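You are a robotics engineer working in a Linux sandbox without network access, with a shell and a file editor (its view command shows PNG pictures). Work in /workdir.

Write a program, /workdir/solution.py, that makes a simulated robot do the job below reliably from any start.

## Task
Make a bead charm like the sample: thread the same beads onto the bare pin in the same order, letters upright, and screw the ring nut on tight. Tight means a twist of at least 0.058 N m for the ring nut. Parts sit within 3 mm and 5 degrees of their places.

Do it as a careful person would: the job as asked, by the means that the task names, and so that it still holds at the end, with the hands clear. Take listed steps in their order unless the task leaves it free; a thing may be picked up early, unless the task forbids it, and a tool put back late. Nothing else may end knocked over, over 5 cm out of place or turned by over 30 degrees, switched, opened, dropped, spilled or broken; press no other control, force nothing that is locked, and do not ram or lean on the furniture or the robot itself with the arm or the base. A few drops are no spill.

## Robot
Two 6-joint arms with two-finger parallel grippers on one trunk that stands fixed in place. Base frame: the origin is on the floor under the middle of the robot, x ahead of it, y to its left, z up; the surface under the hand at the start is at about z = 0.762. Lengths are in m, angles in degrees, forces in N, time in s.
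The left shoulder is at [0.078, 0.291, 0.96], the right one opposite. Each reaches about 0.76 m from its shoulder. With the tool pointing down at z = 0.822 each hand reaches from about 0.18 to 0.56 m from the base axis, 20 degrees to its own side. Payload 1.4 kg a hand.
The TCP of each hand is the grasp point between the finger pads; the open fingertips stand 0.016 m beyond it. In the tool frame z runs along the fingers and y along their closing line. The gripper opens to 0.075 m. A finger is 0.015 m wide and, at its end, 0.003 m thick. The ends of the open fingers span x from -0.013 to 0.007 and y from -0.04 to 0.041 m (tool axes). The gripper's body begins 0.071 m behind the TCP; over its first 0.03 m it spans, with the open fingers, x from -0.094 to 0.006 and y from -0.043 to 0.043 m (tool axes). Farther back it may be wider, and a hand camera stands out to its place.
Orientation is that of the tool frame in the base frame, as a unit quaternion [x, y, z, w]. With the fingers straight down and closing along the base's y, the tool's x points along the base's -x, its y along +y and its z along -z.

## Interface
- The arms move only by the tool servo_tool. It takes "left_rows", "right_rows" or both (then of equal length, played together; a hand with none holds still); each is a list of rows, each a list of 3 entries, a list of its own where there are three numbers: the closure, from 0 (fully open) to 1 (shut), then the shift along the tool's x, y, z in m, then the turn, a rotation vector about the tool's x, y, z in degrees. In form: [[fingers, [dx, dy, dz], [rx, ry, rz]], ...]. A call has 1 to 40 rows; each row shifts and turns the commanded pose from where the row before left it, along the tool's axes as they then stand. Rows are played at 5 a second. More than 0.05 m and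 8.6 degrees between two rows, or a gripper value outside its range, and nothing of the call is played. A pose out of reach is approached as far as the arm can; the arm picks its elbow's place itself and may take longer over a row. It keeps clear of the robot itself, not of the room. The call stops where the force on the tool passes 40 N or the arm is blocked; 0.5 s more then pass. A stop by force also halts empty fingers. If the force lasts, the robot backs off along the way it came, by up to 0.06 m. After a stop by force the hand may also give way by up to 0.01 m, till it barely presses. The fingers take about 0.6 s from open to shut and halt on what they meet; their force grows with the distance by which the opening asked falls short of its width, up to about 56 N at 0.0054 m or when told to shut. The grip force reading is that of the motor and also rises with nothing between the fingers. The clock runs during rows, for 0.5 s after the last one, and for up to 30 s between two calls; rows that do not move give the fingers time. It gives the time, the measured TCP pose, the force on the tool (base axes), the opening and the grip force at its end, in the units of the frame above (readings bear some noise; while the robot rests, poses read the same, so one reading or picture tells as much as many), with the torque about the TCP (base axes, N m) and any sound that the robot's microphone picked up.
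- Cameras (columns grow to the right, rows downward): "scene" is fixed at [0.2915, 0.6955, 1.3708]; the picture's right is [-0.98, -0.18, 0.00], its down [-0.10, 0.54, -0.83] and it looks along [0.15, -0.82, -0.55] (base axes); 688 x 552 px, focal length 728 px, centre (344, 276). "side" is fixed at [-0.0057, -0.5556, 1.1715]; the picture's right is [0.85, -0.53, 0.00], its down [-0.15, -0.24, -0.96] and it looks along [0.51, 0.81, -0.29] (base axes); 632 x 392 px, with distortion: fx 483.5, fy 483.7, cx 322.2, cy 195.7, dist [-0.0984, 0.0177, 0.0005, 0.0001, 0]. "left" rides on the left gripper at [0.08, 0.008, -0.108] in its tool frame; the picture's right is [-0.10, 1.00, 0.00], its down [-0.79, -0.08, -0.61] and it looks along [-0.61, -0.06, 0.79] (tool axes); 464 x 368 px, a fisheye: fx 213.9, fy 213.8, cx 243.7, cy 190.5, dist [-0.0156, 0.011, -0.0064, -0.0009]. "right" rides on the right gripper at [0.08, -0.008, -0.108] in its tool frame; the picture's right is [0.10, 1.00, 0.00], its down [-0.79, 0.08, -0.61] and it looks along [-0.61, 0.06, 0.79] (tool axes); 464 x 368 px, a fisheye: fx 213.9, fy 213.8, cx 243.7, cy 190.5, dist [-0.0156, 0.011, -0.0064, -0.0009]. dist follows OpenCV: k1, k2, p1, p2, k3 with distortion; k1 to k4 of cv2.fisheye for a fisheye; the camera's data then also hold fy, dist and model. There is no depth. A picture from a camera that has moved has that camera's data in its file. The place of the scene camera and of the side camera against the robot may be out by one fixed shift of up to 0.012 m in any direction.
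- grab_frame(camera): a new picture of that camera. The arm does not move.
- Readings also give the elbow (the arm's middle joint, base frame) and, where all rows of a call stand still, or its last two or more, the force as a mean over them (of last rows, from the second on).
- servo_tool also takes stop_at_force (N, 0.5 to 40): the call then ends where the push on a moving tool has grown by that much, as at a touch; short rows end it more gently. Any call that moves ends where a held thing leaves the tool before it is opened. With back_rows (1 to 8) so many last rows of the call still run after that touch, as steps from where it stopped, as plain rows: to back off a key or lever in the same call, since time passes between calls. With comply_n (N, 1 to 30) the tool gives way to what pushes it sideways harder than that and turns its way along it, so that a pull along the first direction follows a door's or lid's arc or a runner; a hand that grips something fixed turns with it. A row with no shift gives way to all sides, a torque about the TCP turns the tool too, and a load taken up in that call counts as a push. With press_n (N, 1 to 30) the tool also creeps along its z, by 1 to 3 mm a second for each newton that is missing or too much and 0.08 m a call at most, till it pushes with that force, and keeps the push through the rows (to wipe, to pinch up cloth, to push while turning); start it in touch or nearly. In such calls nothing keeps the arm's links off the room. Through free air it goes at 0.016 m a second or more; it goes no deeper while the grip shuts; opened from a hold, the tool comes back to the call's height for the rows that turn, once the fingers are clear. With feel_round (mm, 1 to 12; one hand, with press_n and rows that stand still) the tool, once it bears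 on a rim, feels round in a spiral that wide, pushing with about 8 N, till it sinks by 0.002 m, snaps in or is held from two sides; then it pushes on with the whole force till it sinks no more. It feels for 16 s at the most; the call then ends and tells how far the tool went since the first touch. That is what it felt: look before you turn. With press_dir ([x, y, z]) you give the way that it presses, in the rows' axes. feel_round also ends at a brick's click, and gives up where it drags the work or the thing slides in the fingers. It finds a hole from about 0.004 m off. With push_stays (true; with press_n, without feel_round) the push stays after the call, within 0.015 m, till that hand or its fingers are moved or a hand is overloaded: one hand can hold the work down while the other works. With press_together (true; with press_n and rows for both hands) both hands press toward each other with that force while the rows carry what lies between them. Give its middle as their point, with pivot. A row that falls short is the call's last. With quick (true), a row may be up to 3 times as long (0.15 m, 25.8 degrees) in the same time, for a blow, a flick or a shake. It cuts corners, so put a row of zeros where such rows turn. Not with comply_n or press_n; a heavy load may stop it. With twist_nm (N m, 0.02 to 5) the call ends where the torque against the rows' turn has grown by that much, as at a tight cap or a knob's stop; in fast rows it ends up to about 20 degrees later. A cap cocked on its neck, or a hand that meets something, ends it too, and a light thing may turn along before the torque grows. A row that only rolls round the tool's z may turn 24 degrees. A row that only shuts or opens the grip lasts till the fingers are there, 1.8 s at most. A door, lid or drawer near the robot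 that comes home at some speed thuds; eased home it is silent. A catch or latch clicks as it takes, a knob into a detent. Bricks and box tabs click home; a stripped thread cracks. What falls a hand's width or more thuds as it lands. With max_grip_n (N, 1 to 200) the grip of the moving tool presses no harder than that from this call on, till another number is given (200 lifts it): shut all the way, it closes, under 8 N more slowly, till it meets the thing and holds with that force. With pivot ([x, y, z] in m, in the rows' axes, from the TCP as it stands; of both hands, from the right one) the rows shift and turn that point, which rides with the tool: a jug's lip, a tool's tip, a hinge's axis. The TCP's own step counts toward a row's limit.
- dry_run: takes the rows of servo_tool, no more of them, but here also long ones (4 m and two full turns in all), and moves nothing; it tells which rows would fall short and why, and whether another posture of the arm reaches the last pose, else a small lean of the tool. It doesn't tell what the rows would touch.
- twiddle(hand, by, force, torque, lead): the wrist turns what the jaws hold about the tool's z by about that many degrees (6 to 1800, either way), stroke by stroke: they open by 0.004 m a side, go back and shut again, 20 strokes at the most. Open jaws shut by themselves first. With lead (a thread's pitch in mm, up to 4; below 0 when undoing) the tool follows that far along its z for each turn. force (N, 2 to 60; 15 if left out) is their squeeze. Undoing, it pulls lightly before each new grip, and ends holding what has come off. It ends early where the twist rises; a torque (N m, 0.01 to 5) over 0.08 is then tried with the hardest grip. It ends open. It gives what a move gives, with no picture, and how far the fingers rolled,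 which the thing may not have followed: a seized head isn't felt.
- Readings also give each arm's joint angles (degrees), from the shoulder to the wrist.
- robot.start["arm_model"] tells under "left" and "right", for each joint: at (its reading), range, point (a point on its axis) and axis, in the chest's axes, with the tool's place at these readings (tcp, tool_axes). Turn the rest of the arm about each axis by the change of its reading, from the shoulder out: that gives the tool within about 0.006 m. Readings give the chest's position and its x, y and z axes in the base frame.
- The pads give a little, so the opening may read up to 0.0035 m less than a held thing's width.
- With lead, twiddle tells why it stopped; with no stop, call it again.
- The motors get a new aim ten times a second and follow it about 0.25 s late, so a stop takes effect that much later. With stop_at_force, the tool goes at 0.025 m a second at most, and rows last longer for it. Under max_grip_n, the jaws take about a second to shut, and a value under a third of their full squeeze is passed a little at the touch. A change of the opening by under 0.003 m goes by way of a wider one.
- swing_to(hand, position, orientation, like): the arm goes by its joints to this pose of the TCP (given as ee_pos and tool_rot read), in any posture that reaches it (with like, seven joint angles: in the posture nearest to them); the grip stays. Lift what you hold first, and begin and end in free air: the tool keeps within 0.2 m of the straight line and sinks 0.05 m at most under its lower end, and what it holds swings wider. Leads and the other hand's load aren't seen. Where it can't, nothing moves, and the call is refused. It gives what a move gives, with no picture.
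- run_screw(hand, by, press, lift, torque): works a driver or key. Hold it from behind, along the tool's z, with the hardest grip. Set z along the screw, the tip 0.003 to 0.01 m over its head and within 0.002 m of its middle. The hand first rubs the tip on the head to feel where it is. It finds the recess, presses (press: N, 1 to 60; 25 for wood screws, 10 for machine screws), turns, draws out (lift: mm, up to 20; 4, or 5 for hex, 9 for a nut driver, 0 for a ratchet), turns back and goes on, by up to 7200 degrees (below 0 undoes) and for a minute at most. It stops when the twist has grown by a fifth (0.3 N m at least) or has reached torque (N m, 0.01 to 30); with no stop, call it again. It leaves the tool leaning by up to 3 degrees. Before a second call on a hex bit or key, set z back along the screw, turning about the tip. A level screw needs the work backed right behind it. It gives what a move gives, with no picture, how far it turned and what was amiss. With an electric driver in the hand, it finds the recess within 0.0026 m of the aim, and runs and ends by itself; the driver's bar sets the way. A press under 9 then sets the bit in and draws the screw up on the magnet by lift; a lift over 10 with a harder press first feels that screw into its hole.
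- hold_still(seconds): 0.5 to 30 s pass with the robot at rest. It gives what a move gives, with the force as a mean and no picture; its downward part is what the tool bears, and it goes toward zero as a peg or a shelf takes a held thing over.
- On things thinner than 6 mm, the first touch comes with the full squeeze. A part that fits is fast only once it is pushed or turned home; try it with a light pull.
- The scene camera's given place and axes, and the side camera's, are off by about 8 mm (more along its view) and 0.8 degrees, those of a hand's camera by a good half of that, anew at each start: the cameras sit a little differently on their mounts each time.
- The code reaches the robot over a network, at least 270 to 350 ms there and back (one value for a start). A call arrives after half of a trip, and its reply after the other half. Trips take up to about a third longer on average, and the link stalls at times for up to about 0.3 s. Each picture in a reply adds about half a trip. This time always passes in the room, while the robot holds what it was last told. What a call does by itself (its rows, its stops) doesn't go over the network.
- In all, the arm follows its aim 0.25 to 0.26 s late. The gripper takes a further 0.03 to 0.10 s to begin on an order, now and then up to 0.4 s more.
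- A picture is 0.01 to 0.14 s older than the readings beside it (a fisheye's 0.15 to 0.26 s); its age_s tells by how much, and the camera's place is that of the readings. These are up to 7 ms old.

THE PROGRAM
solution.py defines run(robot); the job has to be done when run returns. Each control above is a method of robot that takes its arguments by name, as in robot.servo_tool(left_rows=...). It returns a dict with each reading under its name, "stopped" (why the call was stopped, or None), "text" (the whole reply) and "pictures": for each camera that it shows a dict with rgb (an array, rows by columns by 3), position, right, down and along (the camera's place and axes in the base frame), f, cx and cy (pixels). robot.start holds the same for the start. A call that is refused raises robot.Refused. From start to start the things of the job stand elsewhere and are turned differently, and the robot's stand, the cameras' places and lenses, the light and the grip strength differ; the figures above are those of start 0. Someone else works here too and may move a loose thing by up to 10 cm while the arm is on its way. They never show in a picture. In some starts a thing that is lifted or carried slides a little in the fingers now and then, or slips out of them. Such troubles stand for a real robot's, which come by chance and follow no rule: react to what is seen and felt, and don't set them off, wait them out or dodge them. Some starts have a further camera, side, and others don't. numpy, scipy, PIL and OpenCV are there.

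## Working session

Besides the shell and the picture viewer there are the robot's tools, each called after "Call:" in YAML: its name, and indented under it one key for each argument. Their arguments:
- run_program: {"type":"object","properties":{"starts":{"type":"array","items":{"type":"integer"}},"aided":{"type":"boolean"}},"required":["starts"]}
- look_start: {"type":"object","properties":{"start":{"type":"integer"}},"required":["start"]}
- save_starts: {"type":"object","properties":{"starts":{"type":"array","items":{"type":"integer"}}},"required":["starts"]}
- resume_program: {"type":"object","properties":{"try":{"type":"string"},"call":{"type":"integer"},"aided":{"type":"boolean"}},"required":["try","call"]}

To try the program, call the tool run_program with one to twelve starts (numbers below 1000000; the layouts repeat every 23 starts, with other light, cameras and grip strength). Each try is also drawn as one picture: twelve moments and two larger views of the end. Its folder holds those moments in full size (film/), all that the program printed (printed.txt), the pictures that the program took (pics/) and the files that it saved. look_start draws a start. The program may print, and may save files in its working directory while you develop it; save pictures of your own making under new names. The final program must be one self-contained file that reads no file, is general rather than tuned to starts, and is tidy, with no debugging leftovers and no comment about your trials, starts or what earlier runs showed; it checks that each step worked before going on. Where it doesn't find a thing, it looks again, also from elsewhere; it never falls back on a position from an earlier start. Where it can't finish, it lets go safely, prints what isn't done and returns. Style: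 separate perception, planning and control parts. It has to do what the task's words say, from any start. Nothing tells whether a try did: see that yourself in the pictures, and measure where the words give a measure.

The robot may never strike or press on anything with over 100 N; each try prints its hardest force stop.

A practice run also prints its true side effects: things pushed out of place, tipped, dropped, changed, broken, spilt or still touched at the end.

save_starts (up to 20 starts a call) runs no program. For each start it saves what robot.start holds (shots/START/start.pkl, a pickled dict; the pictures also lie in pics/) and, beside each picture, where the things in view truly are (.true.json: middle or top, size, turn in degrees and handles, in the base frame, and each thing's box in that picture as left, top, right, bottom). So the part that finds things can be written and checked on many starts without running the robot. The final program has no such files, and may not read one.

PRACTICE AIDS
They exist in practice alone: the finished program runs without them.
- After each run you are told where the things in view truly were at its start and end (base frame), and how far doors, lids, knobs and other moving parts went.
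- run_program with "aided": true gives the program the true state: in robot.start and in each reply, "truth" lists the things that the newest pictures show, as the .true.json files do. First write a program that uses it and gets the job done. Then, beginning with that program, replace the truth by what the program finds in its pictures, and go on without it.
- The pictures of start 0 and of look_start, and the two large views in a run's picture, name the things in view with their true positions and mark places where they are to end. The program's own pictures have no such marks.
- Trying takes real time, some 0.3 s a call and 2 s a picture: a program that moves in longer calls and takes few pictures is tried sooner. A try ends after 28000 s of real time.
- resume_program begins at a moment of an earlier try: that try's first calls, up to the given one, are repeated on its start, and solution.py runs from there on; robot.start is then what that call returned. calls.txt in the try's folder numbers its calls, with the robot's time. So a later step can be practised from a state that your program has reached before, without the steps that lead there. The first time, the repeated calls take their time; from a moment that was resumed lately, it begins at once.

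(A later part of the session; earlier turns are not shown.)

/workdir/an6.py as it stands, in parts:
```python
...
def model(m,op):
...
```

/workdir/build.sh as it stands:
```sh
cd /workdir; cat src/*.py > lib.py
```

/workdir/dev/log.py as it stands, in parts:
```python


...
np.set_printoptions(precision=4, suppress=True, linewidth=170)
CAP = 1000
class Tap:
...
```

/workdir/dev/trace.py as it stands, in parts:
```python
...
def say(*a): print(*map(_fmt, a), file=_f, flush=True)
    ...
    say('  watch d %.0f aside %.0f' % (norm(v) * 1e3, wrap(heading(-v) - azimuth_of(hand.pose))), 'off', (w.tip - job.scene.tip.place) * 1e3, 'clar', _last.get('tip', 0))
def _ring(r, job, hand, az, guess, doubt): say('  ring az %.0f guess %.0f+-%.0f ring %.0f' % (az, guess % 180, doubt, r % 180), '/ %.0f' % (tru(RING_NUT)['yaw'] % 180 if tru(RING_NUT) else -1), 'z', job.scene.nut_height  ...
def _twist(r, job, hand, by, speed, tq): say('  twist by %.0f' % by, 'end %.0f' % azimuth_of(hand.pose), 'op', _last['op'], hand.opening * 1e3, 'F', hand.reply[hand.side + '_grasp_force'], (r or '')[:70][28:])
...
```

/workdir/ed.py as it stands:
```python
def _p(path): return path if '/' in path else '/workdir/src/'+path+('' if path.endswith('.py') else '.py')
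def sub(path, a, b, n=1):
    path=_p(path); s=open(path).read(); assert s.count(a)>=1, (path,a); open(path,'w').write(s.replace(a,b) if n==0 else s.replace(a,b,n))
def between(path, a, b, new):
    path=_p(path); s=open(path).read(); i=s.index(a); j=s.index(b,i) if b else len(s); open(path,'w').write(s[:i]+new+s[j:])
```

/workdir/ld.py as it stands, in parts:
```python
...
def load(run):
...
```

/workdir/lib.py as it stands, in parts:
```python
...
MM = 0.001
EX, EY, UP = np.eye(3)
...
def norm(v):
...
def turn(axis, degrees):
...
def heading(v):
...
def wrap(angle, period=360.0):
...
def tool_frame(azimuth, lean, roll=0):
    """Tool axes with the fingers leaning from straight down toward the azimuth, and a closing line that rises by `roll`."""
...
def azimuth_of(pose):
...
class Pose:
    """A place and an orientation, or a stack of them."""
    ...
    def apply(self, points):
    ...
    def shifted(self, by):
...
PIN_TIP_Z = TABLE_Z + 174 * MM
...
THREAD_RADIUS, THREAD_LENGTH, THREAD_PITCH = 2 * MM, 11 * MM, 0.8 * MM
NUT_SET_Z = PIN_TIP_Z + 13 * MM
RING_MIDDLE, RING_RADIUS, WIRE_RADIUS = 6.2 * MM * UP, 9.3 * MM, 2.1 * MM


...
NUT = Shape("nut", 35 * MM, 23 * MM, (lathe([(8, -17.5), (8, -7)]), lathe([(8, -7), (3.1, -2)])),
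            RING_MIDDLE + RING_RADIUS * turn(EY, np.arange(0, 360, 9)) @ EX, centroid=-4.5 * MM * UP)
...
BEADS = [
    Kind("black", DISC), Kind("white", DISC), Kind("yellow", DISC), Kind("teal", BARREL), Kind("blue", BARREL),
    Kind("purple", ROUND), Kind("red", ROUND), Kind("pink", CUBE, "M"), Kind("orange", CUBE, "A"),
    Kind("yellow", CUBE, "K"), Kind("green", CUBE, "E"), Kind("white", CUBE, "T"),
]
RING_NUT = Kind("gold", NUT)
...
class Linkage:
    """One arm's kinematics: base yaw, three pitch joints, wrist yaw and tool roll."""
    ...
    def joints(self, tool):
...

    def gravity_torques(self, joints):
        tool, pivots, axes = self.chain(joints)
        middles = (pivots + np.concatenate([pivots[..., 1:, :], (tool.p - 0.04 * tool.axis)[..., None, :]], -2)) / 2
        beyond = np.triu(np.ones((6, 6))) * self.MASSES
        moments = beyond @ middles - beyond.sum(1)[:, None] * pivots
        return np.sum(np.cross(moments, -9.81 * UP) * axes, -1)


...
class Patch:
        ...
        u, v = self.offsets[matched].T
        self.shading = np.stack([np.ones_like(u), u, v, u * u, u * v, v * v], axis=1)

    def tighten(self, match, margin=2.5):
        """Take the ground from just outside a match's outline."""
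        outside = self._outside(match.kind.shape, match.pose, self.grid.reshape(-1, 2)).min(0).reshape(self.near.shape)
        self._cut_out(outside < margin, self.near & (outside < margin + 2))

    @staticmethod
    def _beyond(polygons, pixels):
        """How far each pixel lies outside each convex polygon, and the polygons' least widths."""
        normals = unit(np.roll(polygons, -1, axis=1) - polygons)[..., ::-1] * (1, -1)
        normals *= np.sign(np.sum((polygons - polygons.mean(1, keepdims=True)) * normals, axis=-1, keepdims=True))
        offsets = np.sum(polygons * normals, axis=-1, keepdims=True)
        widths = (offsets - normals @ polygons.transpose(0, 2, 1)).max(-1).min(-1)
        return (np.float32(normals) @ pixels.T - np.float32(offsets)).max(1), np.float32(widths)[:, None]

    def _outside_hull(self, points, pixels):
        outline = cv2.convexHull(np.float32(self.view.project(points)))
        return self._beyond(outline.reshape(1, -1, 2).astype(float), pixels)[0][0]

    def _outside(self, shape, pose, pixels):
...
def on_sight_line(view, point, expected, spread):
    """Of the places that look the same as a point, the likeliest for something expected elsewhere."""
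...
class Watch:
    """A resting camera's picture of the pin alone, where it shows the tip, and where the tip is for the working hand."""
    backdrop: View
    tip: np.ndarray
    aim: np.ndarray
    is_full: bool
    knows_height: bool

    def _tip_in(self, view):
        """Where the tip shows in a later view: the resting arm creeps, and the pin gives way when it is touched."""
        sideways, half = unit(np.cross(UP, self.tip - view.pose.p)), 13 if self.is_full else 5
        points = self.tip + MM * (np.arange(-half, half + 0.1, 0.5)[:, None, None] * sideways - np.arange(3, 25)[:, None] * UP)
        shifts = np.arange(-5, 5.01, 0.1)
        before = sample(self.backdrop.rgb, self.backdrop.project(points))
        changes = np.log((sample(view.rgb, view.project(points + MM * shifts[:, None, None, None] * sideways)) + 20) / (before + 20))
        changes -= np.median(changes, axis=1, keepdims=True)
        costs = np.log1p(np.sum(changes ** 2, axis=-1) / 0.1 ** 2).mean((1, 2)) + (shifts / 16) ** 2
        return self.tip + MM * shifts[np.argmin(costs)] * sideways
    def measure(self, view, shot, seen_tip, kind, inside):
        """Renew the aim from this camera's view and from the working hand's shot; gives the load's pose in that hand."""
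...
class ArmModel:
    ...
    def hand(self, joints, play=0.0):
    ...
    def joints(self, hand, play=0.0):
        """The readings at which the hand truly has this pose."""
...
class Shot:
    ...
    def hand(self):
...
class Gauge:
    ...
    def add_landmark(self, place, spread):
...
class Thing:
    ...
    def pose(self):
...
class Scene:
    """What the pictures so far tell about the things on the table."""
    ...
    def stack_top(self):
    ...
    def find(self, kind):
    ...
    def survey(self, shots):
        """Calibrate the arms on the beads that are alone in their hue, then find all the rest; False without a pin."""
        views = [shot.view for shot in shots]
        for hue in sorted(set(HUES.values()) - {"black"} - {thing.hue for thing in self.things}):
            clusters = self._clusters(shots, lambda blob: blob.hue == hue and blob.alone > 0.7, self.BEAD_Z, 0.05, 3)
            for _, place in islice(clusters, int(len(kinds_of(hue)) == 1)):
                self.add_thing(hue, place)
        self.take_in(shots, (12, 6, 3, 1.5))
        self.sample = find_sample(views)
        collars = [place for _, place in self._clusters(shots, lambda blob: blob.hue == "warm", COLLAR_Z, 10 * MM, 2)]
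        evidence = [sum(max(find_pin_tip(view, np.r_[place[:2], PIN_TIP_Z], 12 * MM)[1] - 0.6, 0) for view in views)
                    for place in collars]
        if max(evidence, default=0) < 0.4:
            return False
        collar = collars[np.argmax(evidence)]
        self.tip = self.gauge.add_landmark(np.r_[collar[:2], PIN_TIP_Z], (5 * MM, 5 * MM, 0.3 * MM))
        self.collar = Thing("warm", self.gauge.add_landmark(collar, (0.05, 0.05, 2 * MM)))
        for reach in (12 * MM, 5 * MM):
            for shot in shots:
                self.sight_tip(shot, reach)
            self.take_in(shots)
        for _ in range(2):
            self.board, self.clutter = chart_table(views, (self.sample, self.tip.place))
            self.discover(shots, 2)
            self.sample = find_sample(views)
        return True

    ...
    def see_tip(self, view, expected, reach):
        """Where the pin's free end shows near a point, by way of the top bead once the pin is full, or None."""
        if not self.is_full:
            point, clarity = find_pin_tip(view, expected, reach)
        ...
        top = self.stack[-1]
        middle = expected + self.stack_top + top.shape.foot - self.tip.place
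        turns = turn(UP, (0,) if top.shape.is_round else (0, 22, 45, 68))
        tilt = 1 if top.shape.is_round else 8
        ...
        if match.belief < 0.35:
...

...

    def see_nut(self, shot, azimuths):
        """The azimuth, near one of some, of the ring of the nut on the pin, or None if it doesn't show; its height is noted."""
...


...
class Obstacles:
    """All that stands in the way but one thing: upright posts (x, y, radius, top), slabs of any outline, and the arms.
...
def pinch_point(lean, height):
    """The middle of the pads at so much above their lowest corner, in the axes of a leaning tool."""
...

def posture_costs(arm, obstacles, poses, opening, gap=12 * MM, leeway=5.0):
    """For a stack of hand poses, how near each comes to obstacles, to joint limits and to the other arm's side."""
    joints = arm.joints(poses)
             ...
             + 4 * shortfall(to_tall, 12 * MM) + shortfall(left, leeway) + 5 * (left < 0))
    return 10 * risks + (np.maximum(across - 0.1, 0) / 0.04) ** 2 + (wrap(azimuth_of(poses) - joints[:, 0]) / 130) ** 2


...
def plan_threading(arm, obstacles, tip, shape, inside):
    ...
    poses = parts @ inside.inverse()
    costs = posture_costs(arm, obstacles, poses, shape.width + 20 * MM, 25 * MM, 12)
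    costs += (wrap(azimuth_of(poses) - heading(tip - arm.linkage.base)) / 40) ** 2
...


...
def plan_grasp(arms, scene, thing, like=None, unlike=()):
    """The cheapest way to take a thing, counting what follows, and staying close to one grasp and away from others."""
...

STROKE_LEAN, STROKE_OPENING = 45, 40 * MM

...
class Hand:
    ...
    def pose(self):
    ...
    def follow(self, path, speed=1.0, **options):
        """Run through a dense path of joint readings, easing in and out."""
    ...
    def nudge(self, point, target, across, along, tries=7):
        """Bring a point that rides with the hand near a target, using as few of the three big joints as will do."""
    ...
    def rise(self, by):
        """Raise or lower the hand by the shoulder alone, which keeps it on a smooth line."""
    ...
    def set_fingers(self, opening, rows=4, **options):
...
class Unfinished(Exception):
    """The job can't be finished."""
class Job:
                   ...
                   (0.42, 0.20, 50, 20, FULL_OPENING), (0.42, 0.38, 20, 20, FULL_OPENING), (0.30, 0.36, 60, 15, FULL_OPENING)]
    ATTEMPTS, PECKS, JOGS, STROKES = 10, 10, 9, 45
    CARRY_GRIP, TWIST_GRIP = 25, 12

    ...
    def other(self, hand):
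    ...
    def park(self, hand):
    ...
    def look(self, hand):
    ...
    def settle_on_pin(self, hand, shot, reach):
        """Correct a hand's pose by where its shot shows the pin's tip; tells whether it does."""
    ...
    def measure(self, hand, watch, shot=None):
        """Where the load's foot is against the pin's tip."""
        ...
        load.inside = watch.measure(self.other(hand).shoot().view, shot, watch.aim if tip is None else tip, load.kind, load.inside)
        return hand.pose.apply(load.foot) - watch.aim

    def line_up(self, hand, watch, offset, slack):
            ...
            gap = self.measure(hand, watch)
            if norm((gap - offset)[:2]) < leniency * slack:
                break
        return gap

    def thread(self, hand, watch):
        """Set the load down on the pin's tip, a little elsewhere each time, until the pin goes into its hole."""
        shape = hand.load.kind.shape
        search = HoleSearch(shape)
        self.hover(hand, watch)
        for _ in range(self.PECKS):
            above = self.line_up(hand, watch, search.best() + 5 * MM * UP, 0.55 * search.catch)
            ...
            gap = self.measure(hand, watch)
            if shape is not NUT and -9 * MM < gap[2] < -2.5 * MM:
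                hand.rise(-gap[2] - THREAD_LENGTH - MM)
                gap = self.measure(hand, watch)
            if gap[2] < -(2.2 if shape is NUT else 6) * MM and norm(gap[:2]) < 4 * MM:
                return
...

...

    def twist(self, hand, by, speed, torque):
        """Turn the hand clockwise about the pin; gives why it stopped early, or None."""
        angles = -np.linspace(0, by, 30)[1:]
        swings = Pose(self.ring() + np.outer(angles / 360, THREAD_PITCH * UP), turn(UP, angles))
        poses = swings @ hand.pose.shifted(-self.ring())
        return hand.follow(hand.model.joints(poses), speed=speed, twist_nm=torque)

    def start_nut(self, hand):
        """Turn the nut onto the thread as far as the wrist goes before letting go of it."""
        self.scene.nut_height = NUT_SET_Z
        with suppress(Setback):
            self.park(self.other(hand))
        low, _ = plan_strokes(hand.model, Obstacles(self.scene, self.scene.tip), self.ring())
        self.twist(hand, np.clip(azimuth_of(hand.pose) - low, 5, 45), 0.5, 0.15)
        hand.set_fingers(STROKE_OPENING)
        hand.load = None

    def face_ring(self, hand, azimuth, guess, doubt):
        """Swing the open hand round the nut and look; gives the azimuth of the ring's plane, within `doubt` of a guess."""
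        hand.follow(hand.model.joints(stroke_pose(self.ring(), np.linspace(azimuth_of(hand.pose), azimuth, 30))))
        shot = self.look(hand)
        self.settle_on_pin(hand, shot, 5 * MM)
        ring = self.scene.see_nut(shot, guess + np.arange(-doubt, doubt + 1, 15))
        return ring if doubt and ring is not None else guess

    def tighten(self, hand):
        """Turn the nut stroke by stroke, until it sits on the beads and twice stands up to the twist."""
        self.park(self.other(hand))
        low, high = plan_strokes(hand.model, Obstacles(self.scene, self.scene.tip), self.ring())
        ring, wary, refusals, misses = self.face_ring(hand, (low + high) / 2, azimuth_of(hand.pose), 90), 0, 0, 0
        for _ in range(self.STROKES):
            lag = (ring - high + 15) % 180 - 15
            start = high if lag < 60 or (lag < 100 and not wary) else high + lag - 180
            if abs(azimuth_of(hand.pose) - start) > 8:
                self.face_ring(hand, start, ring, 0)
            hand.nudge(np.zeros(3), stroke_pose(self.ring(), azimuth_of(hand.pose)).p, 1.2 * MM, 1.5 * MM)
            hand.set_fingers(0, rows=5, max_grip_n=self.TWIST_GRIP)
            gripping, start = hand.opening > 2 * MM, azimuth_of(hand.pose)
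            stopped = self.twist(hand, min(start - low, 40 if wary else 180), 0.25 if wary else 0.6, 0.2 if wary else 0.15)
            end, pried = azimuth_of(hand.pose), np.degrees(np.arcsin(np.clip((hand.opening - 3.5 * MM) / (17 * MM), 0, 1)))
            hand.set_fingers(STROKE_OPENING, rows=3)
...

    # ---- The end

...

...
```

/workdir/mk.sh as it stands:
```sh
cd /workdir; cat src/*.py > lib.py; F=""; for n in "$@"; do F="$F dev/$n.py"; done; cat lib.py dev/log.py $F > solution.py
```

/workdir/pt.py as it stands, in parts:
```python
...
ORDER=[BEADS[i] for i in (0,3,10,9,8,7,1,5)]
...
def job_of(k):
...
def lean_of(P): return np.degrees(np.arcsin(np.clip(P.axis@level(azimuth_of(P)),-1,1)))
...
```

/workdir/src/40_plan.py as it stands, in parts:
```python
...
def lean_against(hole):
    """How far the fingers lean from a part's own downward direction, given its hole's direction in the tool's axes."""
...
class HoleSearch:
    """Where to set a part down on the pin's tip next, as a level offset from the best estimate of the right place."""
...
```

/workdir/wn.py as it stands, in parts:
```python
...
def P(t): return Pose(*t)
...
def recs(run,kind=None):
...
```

```bash
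cd /workdir; python - <<'E'
from ed import *
sub('32_chart','''        middle = expected + self.stack_top + top.shape.foot - self.tip.place
''','''        middle = expected + top.shape.foot + (self.stack_top[2] - PIN_TIP_Z) * UP
''')
sub('32_chart','(5 * MM, 5 * MM, 0.3 * MM))','(5 * MM, 5 * MM, 0.01 * MM))')
E
sh build.sh; cat wn.py; cat > wn3.py <<'E'
from wn import *
def scene():
    sc=Scene(); sc.stack=[BEADS[i] for i in (0,3,10,9,8,7,1,5)]; sc.tip=sc.gauge.add_landmark(np.array([0,0,PIN_TIP_Z]),np.ones(3)); return sc
def ev(run):
    R=list(recs('runs/'+run,[len(BEADS)])); out=[]; sc=scene(); tips={}
    for d,b,v,shot in R[:9]:
        if d['pin']['tilt']>2: continue
        lift=d['pin']['centre'][2]-0.855; tz=d['truth']['centre'][2]-0.0175-PIN_TIP_Z
        if d['back'] not in tips: tips[d['back']]=sc.see_tip(b,np.r_[d['tip'][:2],PIN_TIP_Z],5*MM)
        foot=shot.hand.apply(P(d['inside']).apply(NUT.foot)); aim=np.r_[d['aim'][:2],PIN_TIP_Z]
        seen=sc.see_tip(shot.view,aim+4*MM*UP*(lift>0.002),5*MM+4*MM*(lift>0.002))
        w=Watch(b,tips[d['back']],aim,True,True); ins=w.measure(v,shot,aim if seen is None else seen,RING_NUT,P(d['inside']))
        f2=shot.hand.apply(ins.apply(NUT.foot))
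        own=np.nan if seen is None else (f2-on_sight_line(shot.view,seen,w.aim,1))[2]
        out.append([tz,lift,(f2-w.aim)[2]-tz,own-(tz-lift)])
    return np.array(out)*1e3
if __name__=='__main__':
    from multiprocessing import Pool
    S=[r[5:] for r in sorted(glob.glob('runs/02[67]_*'))]
    with Pool(2) as p: E=p.map(ev,S)
    for s,e in zip(S,E): print(s,' | '.join('%.0f%s: %.1f %.1f'%(x[0],'^%.0f'%x[1] if x[1]>0.5 else '',x[2],x[3]) for x in e))
    E=np.vstack([e for e in E if len(e)]); E=E[E[:,0]<8]; print(np.nanmean(E,0),np.nanstd(E,0))
E
timeout 570 python wn3.py
```

```text
"""watcher measurements of a run, rebuilt"""
import sys,pickle
from ld import *
def P(t): return Pose(*t)
class Arm: pass
def recs(run,kind=None):
    st,pics=raw(run); D=pickle.load(open(run+'/data.pkl','rb'))
    for d in D:
        if kind is not None and d['kind'] not in kind: continue
        def V(i,pose=None):
            c,p,last,tag,T=pics[i]; v=View(p,last[c+'_opening'])
            if pose: v.pose=P(pose)
            return v
        b=V(d['back'],d['wcam']); v=V(d['pic']); own=V(d['pic']-1,d['hcam'])
        shot=Arm(); shot.view=own; shot.hand=P(d['hand']); shot.arm=Arm(); shot.arm.mount=P(d['mount'])
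        yield d,b,v,shot
def crop(view,centre,draw,size=30,k=6):
    m=view.project(centre).astype(int); s=int(size); lo=m-s
    im=cv2.resize(np.uint8(cv2.copyMakeBorder(view.rgb,s,s,s,s,0)[m[1]:m[1]+2*s,m[0]:m[0]+2*s]),None,fx=k,fy=k,interpolation=cv2.INTER_CUBIC)
    for pts,col,hull in draw:
        px=((view.project(pts)-lo+0.5)*k-0.5).reshape(-1,2)
        if hull: cv2.polylines(im,[np.int32(cv2.convexHull(np.float32(px)))],True,col,1)
        else: [cv2.circle(im,tuple(np.int32(q)),1,col,-1) for q in px]
    return im[::-1,::-1]
KINDS=BEADS+[RING_NUT]
if __name__=='__main__':
    ims=[]
    for s in sys.argv[1].split(','):
        run='runs/026_start'+s; R=list(recs(run,[len(BEADS)])); row=[]
        for d,b,v,shot in (R[1],R[-1]):
            w=Watch(b,d['tip'],d['aim'],True,True); got={}
            f=GripPatch.fit
            def g(self,*a): r=f(self,*a); got['load']=r[0]; return r
            GripPatch.fit=g; ins=w.measure(v,shot,d['seen'],RING_NUT,P(d['inside'])); GripPatch.fit=f
            L=got['load']; top=Pose(w._tip_in(v)+(0.9175-0.936)*UP)
            dr=[(L.apply(q),(0,255,0),1) for q in NUT.pieces]+[(L.apply(NUT.wire),(0,255,0),0),(top.apply(ROUND.points),(255,255,0),1)]
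            row.append(crop(v,d['tip']+5*MM*UP,dr,26,6))
            if len(row)==1: row.append(crop(v,d['tip']+5*MM*UP,[],26,6)); row.insert(0,crop(b,d['tip']+5*MM*UP,[(Pose(d['tip']+(0.9175-0.936)*UP).apply(ROUND.points),(255,255,0),1),(d['tip'][None],(255,0,0),0)],26,6))
        ims.append(np.hstack(row))
    cv2.imwrite('v/a.png',np.vstack(ims)[...,::-1])
026_start0 15: 0.6 0.3 | 6: 0.8 0.6 | 2: 0.3 -0.1 | -4: 0.7 0.5 | 5: 0.4 0.5 | 2: 0.9 0.9 | 4: 0.4 0.3 | 3: 0.5 0.6 | -5: 0.2 0.5
026_start1 16: 0.3 0.2 | 2: 0.7 0.4 | 2: 0.6 0.7 | 3: 0.0 0.0 | 0: -0.0 -0.8 | 2: 0.2 0.2 | 3: 1.0 0.9 | 4: 0.1 0.0 | -5: 0.2 0.2
026_start11 14: 0.6 0.7 | -1: 0.8 0.8 | 3: 0.1 0.0 | -5: 0.4 0.9
026_start13 13: 0.8 0.8 | 4: 0.3 0.0 | 2: 0.8 0.6 | 2: 0.9 0.6 | 3: 0.9 0.4 | -5: 0.6 0.5
026_start15 12: 0.7 0.6 | -1: 0.3 0.7 | 1: 0.5 0.8
026_start19 16: 0.2 0.3 | 2: 0.3 0.4 | -2: 0.9 1.3 | -5: 0.8 0.9 | 2^7: 0.4 2.7 | 1^6: 0.6 2.8 | 1^6: 0.6 2.7 | 3^8: 0.5 3.5 | -5: 0.6 0.7
026_start2 22: 0.3 0.3 | 3: 0.7 0.6 | 3: 0.7 0.7 | 2: -0.2 0.2 | -1: 0.8 0.8 | 5: 0.7 0.7 | 3: 0.1 -0.1 | -2: -0.2 0.3 | 4: 0.6 0.2
026_start4 17: 0.1 0.3 | 0: 0.5 0.9 | 2: 0.8 0.9 | -5: 0.5 0.8 | 2^7: 0.9 2.7 | 1^6: 0.0 2.1 | 2^7: 0.4 2.9 | 2^7: -0.6 2.5 | -5: -0.1 0.7
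026_start5 14: -0.1 1.3 | 2: -0.3 0.3 | 2: 0.6 1.3 | 5: 0.5 1.7 | -5: -0.4 1.4
026_start7 18: 0.1 0.2 | 3^8: -0.4 2.7 | -1^4: 0.2 1.5 | 1^6: 0.2 2.1 | -2^3: -0.2 1.0 | 3^8: -0.2 2.6 | 3^8: -0.6 2.3 | -5: 0.1 0.4 | 0^5: 0.1 1.6
026_start8 10: 0.1 0.1 | 2: 0.2 0.6 | 1: -0.8 -0.1 | -5: -0.5 0.7
026_start9 13: 1.0 0.9 | 1: 1.1 0.6 | 2: 0.4 -0.2 | 5: 0.8 0.5 | 1: 0.6 0.3 | -1: 1.5 0.8 | 2: 0.4 0.0 | 2: 0.7 0.5 | -5: 0.3 0.8
027_start10 13: 0.3 0.7 | 5: 0.4 0.7 | 3: -0.1 -0.2 | 2: -0.0 0.0 | -2: 1.0 1.0 | 3: 0.5 0.3 | 3: 1.2 0.9 | -5: 0.5 0.7
027_start12 16: 0.4 0.6 | 3: 0.8 0.5 | 3: 0.8 0.7 | 3: 0.4 0.3 | -5: 0.0 0.3
027_start14 20: 0.2 1.5 | 4^9: 0.3 2.7 | 8^13: 0.0 4.0 | -2^3: 0.5 1.5 | 4^9: 0.3 3.0 | 7^12: 0.2 4.8 | 7^12: 0.3 3.7 | 7^12: 0.3 3.6 | 7^12: 0.2 3.2
027_start15 16: 0.1 -0.2 | 2: 0.3 -0.5 | 2: 1.3 0.5 | -1: 1.1 0.5 | 3: 1.1 0.3 | 3: 0.8 0.2 | -5: 0.5 0.6
027_start17 13: 0.7 0.6 | 2: 1.1 0.6 | 4: 1.3 0.5 | 4: 1.2 0.7 | -5: 1.5 0.9
027_start2 14: 1.2 1.1 | 3: 0.6 0.3 | -5: 0.6 0.5
027_start21 15: -0.0 0.2 | 3: 0.1 0.8 | 2: -0.7 -0.1 | 4: 0.0 0.5 | 5: -0.4 -0.1 | -5: -1.0 0.2
027_start22 14: 0.4 0.5 | 3: 0.6 1.0 | 4: 0.0 0.3 | 4: 0.5 0.7 | 5: 0.4 0.4 | -2: 0.0 0.5 | 4: 1.1 1.4 | 5: 0.5 0.5 | 5: 0.3 0.4
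027_start3 17: -0.2 0.2 | 4: -0.1 0.2 | 3: 0.9 1.1 | 3: 0.8 1.0 | -5: 0.2 0.7
027_start6 13: 1.1 1.2 | 3: 0.1 0.3 | 5: 0.9 0.9 | 4: 0.8 0.7 | 4: 1.0 0.6 | -5: 0.1 0.8
027_start7 14: -0.3 -0.2 | 2: -0.1 -0.3 | 2: -0.5 -0.6 | 2: -0.5 -0.6 | -5: 0.0 0.9 | 1^6: -0.6 2.7 | 3^8: -0.6 3.2 | 2^7: -0.7 2.8 | 0^5: -0.6 2.3
027_start8 12: 0.2 1.3 | 3: 0.6 0.9 | 3: -0.0 0.0 | -1: 0.2 0.5 | 4: 0.9 1.1 | 2: 0.6 0.6 | 3: 0.3 0.3 | -4: 0.8 0.7 | 2: 0.7 0.9
[1.76 1.35 0.37 0.9 ] [3.27 3.05 0.5  0.98]
```

```bash
cd /workdir; cat pt.py; echo; cat pt4.py | head -30; ls *.pkl scenes* 2>/dev/null | head
```

```text
"""planning test on the true layouts"""
import pickle,sys,time
from lib import *
np.set_printoptions(precision=1,suppress=True,linewidth=170)
TR=pickle.load(open('truth.pkl','rb'))
st=pickle.load(open('shots/0/start.pkl','rb'))
class Rb: start=st
ORDER=[BEADS[i] for i in (0,3,10,9,8,7,1,5)]
def box(t): return filled(chart_cells(cv2.boxPoints((t['centre'][:2],t['size'][:2],t['yaw']))))
def job_of(k):
    T,C=TR[k]; j=Job(Rb); sc=j.scene; pin=np.array(T['charm pin']['centre'])
    sc.tip=sc.gauge.add_landmark(np.r_[pin[:2],PIN_TIP_Z],np.ones(3))
    sc.sample=np.r_[T['sample charm']['centre'][:2] if 'sample charm' in T else pin[:2]+(0.16,-0.12),SAMPLE_FOOT_Z]
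    sc.board=distance_to(box(T.get('bead board',dict(centre=pin+(-.025,.175,0),size=[.17,.225],yaw=-90))))
    P=chart_points(0); cl=(P[...,0]<pin[0]-.21)|(P[...,0]>.8)
    for c in C: cl|=box(c)
    sc.clutter=distance_to(cl)
    for kind in BEADS+[RING_NUT]:
        t=T.get(str(kind))
        if t:
            R=turn(UP,t['yaw'])@turn(EX,90*(t['tilt']>60)); th=sc.add_thing(HUES[kind.colour],np.array(t['centre'])+R@kind.shape.centroid); th.kind=kind; th.R=R; th.belief=1; th.t=t
    return j
def lean_of(P): return np.degrees(np.arcsin(np.clip(P.axis@level(azimuth_of(P)),-1,1)))
if __name__=='__main__':
    tot=[];t0=time.time()
    for k in range(23):
        j=job_of(k); sc=j.scene; row=[]
        for kind in ORDER+[RING_NUT]:
            th=sc.find(kind)
            if th:
                g=plan_grasp(j.arms,sc,th); tot.append(g.cost); d=th.pose.p-sc.tip.place
                ends,rest=Obstacles(sc,th).arm_gaps(g.arm,g.arm.joints(g.pose)[None],g.opening)
                if g.cost>12: row.append('%s@%.0f/%.0f:%s%.0f/%.0f/%.0f%s c%.0f g%.0f'%(kind.letter or kind.colour[0],norm(d[:2])*1e3,heading(d),'LR'[j.arms.index(g.arm)],azimuth_of(g.pose),lean_of(g.pose),np.degrees(np.arcsin(g.pose.R[2,1])),'' if g.is_square else '*',g.cost,1e3*min(ends[0,0],rest[0,0])))
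                sc.things.remove(th)
            sc.stack.append(kind)
        print(k,' | '.join(row))
    print(len(tot),np.histogram(tot,[0,5,12,20,30,50,1e9])[0],(time.time()-t0)/len(tot))

from pt import *
rng=np.random.default_rng(int(sys.argv[1])); res=[]; t0=time.time(); n=0
for k in range(int(sys.argv[1]),23,2):
    row=[]
    for kind,tilt in ((ORDER[4],90),(ORDER[2],180),(ORDER[1],90),(RING_NUT,90)):
        j=job_of(k); sc=j.scene; th=sc.find(kind)
        if not th: continue
        sc.stack=ORDER[:(ORDER+[RING_NUT]).index(kind)]
        for q in sc.stack:
            if sc.find(q): sc.things.remove(sc.find(q))
        R=turn(UP,rng.uniform(0,360))@turn(EX,tilt); sc._set_turn(th,R); th.mark.place[2]=th.mark.expected[2]; used=[]; s=''
        for it in range(6):
            g=plan_grasp(j.arms,sc,th); inside=gripped(kind.shape,g.pose.inverse()@th.pose) 
            c=plan_threading(g.arm,Obstacles(sc,sc.tip),sc.tip.place,kind.shape,inside)[1]
            s+='%s%.0f '%('LR'[j.arms.index(g.arm)],g.cost)
            if g.is_square and c<REGRASP_COST+8: break
            sc.things.remove(th)
            P=plan_set_down(g.arm,sc,kind.shape,inside,g.pose.p,used); n+=1; used.append(P.apply(inside.p))
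            sc.note_put_down(kind,P@inside); th=sc.things[-1]; th.mark.place[2]=th.mark.expected[2]
            s+='(%.2f,%.2f t%.0f) '%(*used[-1][:2],angle_between(P.R@inside.axis,UP))
        res.append(it); row.append(s)
    print(k,' | '.join(row))
print(np.bincount(res),(time.time()-t0)/n)
cal0.pkl
ims0.pkl
ims1.pkl
rg.pkl
truth.pkl
we.pkl
we3.pkl
we4.pkl
```

```bash
cd /workdir; cp -r src src_v4; python - <<'E'
from ed import *
sub('10_known','''NUT_SET_Z = PIN_TIP_Z + 13 * MM
''','''NUT_SET_Z = PIN_TIP_Z + 13 * MM
NUT_ENTRY = 4.5 * MM
''')
sub('12_arm','''    def gravity_torques(''','''    @staticmethod
    def jerkiness(joints):
        """How badly the arm makes small moves, which it does the worse the more it is stretched."""
        return (np.maximum(62 - joints[..., 2], 0) / 8) ** 2

    def gravity_torques(''')
sub('40_plan','''gap=12 * MM, leeway=5.0):
    """For a stack of hand poses, how near each comes to obstacles, to joint limits and to the other arm's side."""''',
'''gap=12 * MM, leeway=5.0, finesse=0.3):
    """For a stack of hand poses, how near each comes to obstacles, joint limits, the stretch and the other arm's side."""''')
sub('40_plan','''    return 10 * risks + (np.maximum(across - 0.1, 0) / 0.04) ** 2 + (wrap(azimuth_of(poses) - joints[:, 0]) / 130) ** 2
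''','''    awkwardness = (np.maximum(across - 0.1, 0) / 0.04) ** 2 + (wrap(azimuth_of(poses) - joints[:, 0]) / 130) ** 2
    return 10 * risks + awkwardness + finesse * Linkage.jerkiness(joints)
''')
sub('40_plan','''shape.width + 20 * MM, 25 * MM, 12)''','''shape.width + 20 * MM, 25 * MM, 12, 1)''')
between('40_plan','STROKE_LEAN, STROKE_OPENING',None,'''STROKE_OPENING = 40 * MM


def stroke_pose(ring, lean, azimuth):
    """The pose of a hand that holds the nut's ring, whose middle is given, at some lean and from some azimuth."""
    R = tool_frame(azimuth, lean)
    return Pose(ring - R @ pinch_point(lean, 6 * MM), R)


def plan_strokes(arm, obstacles, ring, leans=(45, 65)):
    """The lean at which a hand best swings round the nut, and the lowest and the highest azimuth of that swing."""
    azimuths = np.round(heading(ring - arm.linkage.base)) + np.arange(-80, 81, 2)
    swings = []
    for lean in leans:
        costs = posture_costs(arm, obstacles, stroke_pose(ring, lean, azimuths), STROKE_OPENING, 25 * MM, 8, 1.5)
        runs, _ = ndimage.label(costs < max(1.5, costs.min() + 1))
        swings.append((lean, *azimuths[runs == 1 + np.argmax(np.bincount(runs)[1:])][[0, -1]]))
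    return max(swings, key=lambda swing: min(swing[2] - swing[1], 130))
''')
sub('32_chart','''    def see_nut(self, shot, azimuths):''','''    def has_caught(self, view, foot):
        """Whether the top bead is as close under the nut's foot as it is once the nut has caught the thread."""
        expected = foot + NUT_ENTRY * UP
        tip = self.see_tip(view, expected, 3 * MM)
        return tip is not None and tip[2] > expected[2] - 1.3 * MM

    def see_nut(self, shot, azimuths):''')
E
cat > pt5.py <<'E'
from pt import *
for k in range(23):
    j=job_of(k); sc=j.scene; sc.stack=ORDER; ring=np.r_[sc.tip.place[:2],0.955]; th=sc.find(RING_NUT); row=[]
    g=th and plan_grasp(j.arms,sc,th)
    for arm in j.arms:
        ob=Obstacles(sc,sc.tip); row.append(' '.join('%d:%d'%(l,h-lo) for l,lo,h in [plan_strokes(arm,ob,ring,(l,)) for l in (45,55,65)]))
    print(k,sc.tip.place[:2]*1e3,(sc.sample-sc.tip.place)[:2]*1e3,' | '.join(row),g and ('LR'[j.arms.index(g.arm)],round(lean_of(g.pose)),round(g.cost,1)))
E
sh build.sh; python pt5.py; cat > wn4.py <<'E'
from wn3 import *
def ev(run):
    out=[]; sc=scene()
    for d,b,v,shot in list(recs('runs/'+run,[len(BEADS)]))[:12]:
        if d['pin']['tilt']>2: continue
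        rel=(d['truth']['centre'][2]-d['pin']['centre'][2]-0.0985)*1e3
        e=shot.hand.apply(P(d['inside']).apply(NUT.foot))+NUT_ENTRY*UP; t=sc.see_tip(shot.view,e,3*MM)
        out.append((rel,np.nan if t is None else (t-e)[2]*1e3))
    return out
if __name__=='__main__':
    from multiprocessing import Pool
    with Pool(2) as p: E=np.array(sum(p.map(ev,[r[5:] for r in sorted(glob.glob('runs/02[67]_*'))]),[]))
    for lo,hi in ((-6,-4.2),(-4.2,-3),(-3,-1),(-1,1),(1,3),(3,6),(6,30)):
        e=E[(E[:,0]>lo)&(E[:,0]<=hi),1]; print(lo,hi,len(e),'none',np.isnan(e).sum(),np.sort(e[~np.isnan(e)]).round(1)[[0,1,-2,-1]] if (~np.isnan(e)).sum()>1 else e)
E
timeout 500 python wn4.py
```

```text
0 [460.  55.] [ 133. -157.] 45:146 55:150 65:148 | 45:102 55:120 65:128 ('R', 40, np.float64(8.0))
1 [460.  55.] [216. -98.] 45:146 55:150 65:148 | 45:102 55:120 65:128 ('L', 50, np.float64(3.6))
2 [460. -95.] [153. -39.] 45:80 55:104 65:116 | 45:156 55:152 65:152 ('R', 50, np.float64(2.0))
3 [460. -95.] [  81. -205.] 45:80 55:104 65:116 | 45:156 55:152 65:152 ('R', 35, np.float64(0.2))
4 [410.  55.] [ 200. -106.] 45:160 55:156 65:152 | 45:128 55:136 65:140 ('L', 35, np.float64(0.0))
5 [460.   5.] [ 151. -173.] 45:128 55:136 65:140 | 45:124 55:134 65:140 ('L', 35, np.float64(0.1))
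6 [460.  55.] [ 115. -154.] 45:146 55:150 65:148 | 45:102 55:120 65:128 ('L', 35, np.float64(2.3))
7 [460. 105.] [ 196. -111.] 45:156 55:152 65:152 | 45:72 55:100 65:114 ('L', 35, np.float64(0.1))
8 [510.   5.] [ 164. -188.] 45:100 55:118 65:128 | 45:96 55:116 65:124 ('R', 50, np.float64(5.4))
9 [510.  55.] [  61. -173.] 45:118 55:130 65:136 | 45:68 55:98 65:110 ('L', 35, np.float64(0.0))
10 [460. -45.] [  89. -204.] 45:108 55:122 65:132 | 45:142 55:148 65:148 ('R', 40, np.float64(0.2))
11 [510. -45.] [ 114. -221.] 45:74 55:102 65:116 | 45:116 55:128 65:134 ('R', 35, np.float64(0.1))
12 [460. 105.] [185. -64.] 45:156 55:152 65:152 | 45:72 55:100 65:114 ('L', 45, np.float64(17.9))
13 [460. -45.] [208. -89.] 45:108 55:122 65:132 | 45:142 55:148 65:148 ('L', 50, np.float64(1.6))
14 [510. -45.] [ 160. -120.] 45:74 55:102 65:116 | 45:116 55:128 65:134 ('R', 35, np.float64(0.5))
15 [460. 105.] [  -8. -216.] 45:156 55:152 65:152 | 45:72 55:100 65:114 ('L', 40, np.float64(0.2))
16 [410.  55.] [ 160. -120.] 45:160 55:156 65:152 | 45:128 55:136 65:140 ('R', 25, np.float64(15.7))
17 [460. -45.] [ 196. -102.] 45:108 55:122 65:132 | 45:142 55:148 65:148 ('R', 35, np.float64(1.0))
18 [460. -95.] [ -12. -145.] 45:80 55:104 65:116 | 45:110 55:108 65:108 ('L', 40, np.float64(0.8))
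19 [460. -95.] [169. -81.] 45:80 55:104 65:116 | 45:156 55:152 65:152 ('R', 30, np.float64(7.2))
20 [460. -45.] [ 160. -120.] 45:108 55:122 65:132 | 45:142 55:148 65:148 ('R', 35, np.float64(0.5))
21 [510.   5.] [  82. -115.] 45:100 55:118 65:128 | 45:96 55:116 65:124 ('L', 40, np.float64(0.5))
22 [410.  55.] [193. -44.] 45:160 55:156 65:152 | 45:128 55:136 65:140 ('R', 35, np.float64(0.0))
-6 -4.2 58 none 0 [-1.7 -1.6 -0.2 -0.1]
-4.2 -3 2 none 0 [-1.6 -1.1 -1.6 -1.1]
-3 -1 4 none 0 [-2.5 -2.5 -2.5 -2.2]
-1 1 9 none 0 [-4.5 -4.1 -2.3 -2.1]
1 3 32 none 0 [-7.3 -7.1 -3.4 -3. ]
3 6 54 none 0 [-9.1 -7.7 -4.8 -4.6]
6 30 26 none 23 [-11.6  -8.4  -8.4  -8.1]
```

```bash
cd /workdir; python - <<'E'
from ed import *
sub('32_chart','expected[2] - 1.3 * MM','expected[2] - 1.9 * MM')
sub('24_match','''    knows_height: bool

''','''    knows_height: bool
    has_caught: bool = False

''')
sub('60_job','ATTEMPTS, PECKS, JOGS, STROKES = 10, 10, 9, 45','ATTEMPTS, PECKS, JOGS, STROKES = 10, 10, 9, 80')
sub('60_job','''        return hand.pose.apply(load.foot) - watch.aim
''','''        foot = hand.pose.apply(load.foot)
        watch.has_caught = load.kind is RING_NUT and self.scene.has_caught(shot.view, foot)
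        return foot - watch.aim
''')
sub('60_job','''            if norm((gap - offset)[:2]) < leniency * slack:
''','''            if norm((gap - offset)[:2]) < leniency * slack or watch.has_caught:
''')
sub('60_job','''        search = HoleSearch(shape)
        self.hover''','''        search = HoleSearch(shape)
        begun, enough, home = -MM * np.array((0.8, 2.2, 3.2) if shape is NUT else (2.5, 6, 9))
        self.hover''')
sub('60_job','''            if shape is not NUT and -9 * MM < gap[2] < -2.5 * MM:
''','''            if gap[2] > home and (gap[2] < begun or watch.has_caught):
''')
sub('60_job','''            if gap[2] < -(2.2 if shape is NUT else 6) * MM and norm''','''            if gap[2] < enough and norm''')
between('60_job','    def twist(self','    # ---- The end','''    def twist(self, hand, by, speed, torque):
        """Turn the hand clockwise about the pin, bearing down so that the pin stays home; gives why it stopped early, or None."""
        angles = np.linspace(0, by, 30)[1:]
        drops = THREAD_PITCH * angles / 360 + 1.5 * MM * np.minimum(angles / 30, 1)
        poses = Pose(self.ring() - np.outer(drops, UP), turn(UP, -angles)) @ hand.pose.shifted(-self.ring())
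        return hand.follow(hand.model.joints(poses), speed=speed, twist_nm=torque)

    def start_nut(self, hand):
        """Turn the nut onto the thread as far as the wrist goes before letting go of it."""
        self.scene.nut_height = NUT_SET_Z
        with suppress(Setback):
            self.park(self.other(hand))
        lean = lean_against(hand.load.inside.axis)
        _, low, _ = plan_strokes(hand.model, Obstacles(self.scene, self.scene.tip), self.ring(), (lean,))
        self.twist(hand, np.clip(azimuth_of(hand.pose) - low, 15, 45), 0.5, 0.15)
        hand.set_fingers(STROKE_OPENING)
        hand.load = None

    def face_ring(self, hand, lean, azimuth, guess, is_sure):
        """Swing the open hand round the nut and look; gives the azimuth of the ring's plane, which a sure guess may tell."""
        hand.follow(hand.model.joints(stroke_pose(self.ring(), lean, np.linspace(azimuth_of(hand.pose), azimuth, 30))))
        shot = self.look(hand)
        self.settle_on_pin(hand, shot, 5 * MM)
        if is_sure and self.scene.see_nut(shot, np.array([guess])) is not None:
            return guess
        ring = self.scene.see_nut(shot, guess + np.arange(0, 180, 15))
        return guess if ring is None else ring

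    def stroke(self, hand, lean, low, is_wary):
        """Take the ring and turn it.

        Gives whether the fingers found it, by how much they turned, whether the twist stopped them, and whether it stayed flat between them.
        """
        hand.nudge(np.zeros(3), stroke_pose(self.ring(), lean, azimuth_of(hand.pose)).p, 1.2 * MM, 1.5 * MM, 10)
        hand.set_fingers(0, rows=5, max_grip_n=self.TWIST_GRIP)
        is_found, start = hand.opening > 2 * MM, azimuth_of(hand.pose)
        stopped = self.twist(hand, min(start - low, 40), 0.25, 0.2) if is_wary else self.twist(hand, start - low, 0.6, 0.15)
        is_flat = is_found and 2 * MM < hand.opening < 5.8 * MM
        hand.set_fingers(STROKE_OPENING, rows=3)
        return is_found, start - azimuth_of(hand.pose), "torque" in (stopped or ""), is_flat

    def tighten(self, hand):
        """Turn the nut stroke by stroke, until it sits on the beads and twice stands up to the twist."""
        self.park(self.other(hand))
        lean, low, high = plan_strokes(hand.model, Obstacles(self.scene, self.scene.tip), self.ring())
        ring, wary, refusals, misses = self.face_ring(hand, lean, (low + high) / 2, azimuth_of(hand.pose), False), 0, 0, 0
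        for _ in range(self.STROKES):
            start = stroke_start(ring, low, high, wary > 0)
            if abs(azimuth_of(hand.pose) - start) > 8:
                ring = self.face_ring(hand, lean, start, ring, True)
                continue
            is_found, turned, was_stopped, is_flat = self.stroke(hand, lean, low, wary > 0)
            before, ring = ring, self.face_ring(hand, lean, high, azimuth_of(hand.pose), is_flat)
            advance = (before - ring + 30) % 180 - 30
            balked = was_stopped or wrap(advance - turned, 180) < -25
            refusals = refusals + 1 if is_found and wary and balked and advance < 25 else 0
            wary, misses = 3 if balked else max(wary - 1, 0), 0 if is_found else misses + 1
            self.is_tight = refusals >= 2 and self.scene.nut_height + NUT.foot[2] < self.scene.stack_top[2] + 2.5 * MM
            if self.is_tight or misses > 2:
                break
        hand.rise(50 * MM)
        if not self.is_tight:
            raise Unfinished("the nut didn't come tight")

''')
s=open('/workdir/src/40_plan.py').read().rstrip('\n')+'''


def stroke_start(ring, low, high, is_wary):
    """The azimuth at which to take a ring: square to it, unless the closing fingers can turn it on to the swing's beginning."""
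    lag = (ring - high + 15) % 180 - 15
    square = high + lag - 180
    return square if lag > (60 if is_wary else 100) and square > low + 30 else high


'''
open('/workdir/src/40_plan.py','w').write(s)
sub('dev/trace.py','''def _ring(r, job, hand, az, guess, doubt): say('  ring az %.0f guess %.0f+-%.0f ring %.0f' % (az, guess % 180, doubt, r % 180)''','''def _ring(r, job, hand, lean, az, guess, sure): say('  ring az %.0f guess %.0f+-%.0f ring %.0f' % (az, guess % 180, 0 if sure else 90, r % 180)''')
E
sh build.sh; python -c "import lib"; (timeout 550 python pt.py | tail -25 | cut -c1-200)
```

```text
0 
1 b@54/-16:L-54/10/0 c36 g14
2 E@46/-11:R-25/15/-10* c42 g10
3 
4 A@302/108:L89/45/10* c29 g135
5 A@53/92:L-70/40/10 c22 g10
6 
7 K@47/148:L-27/45/0* c22 g20
8 
9 K@72/54:L-72/35/-10* c27 g29
10 w@304/123:L-7/5/0 c17 g206
11 K@272/101:L40/45/-10 c13 g203 | A@152/45:L-20/40/0 c24 g79
12 p@57/5:L-94/35/-10 c13 g16 | g@225/9:L-26/45/0* c18 g47
13 t@331/117:R99/45/-10 c96 g177
14 A@57/24:L-54/40/-10 c19 g14
15 E@43/-109:L-100/-10/20* c27 g25 | M@52/22:L-6/0/-10* c24 g21
16 E@260/128:R146/45/-10 c17 g94 | g@160/-164:R167/25/0 c16 g43
17 A@237/3:R24/50/-10 c12 g29
18 E@285/96:R93/45/0* c22 g108
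19 M@40/67:R65/-5/-20* c32 g19
20 K@293/98:R98/45/-10 c20 g116
21 E@325/58:L1/40/10* c19 g214
22 M@282/100:L99/35/-10* c30 g112
207 [171  13  10   8   4   1] 0.9309170326748908
```

```bash
cd /workdir; sed -i 's/^CAP = 1000/CAP = 1300/' dev/log.py; sh mk.sh trace; python -c "import solution"; rm -f notes.txt
```

```text
(no output)
```

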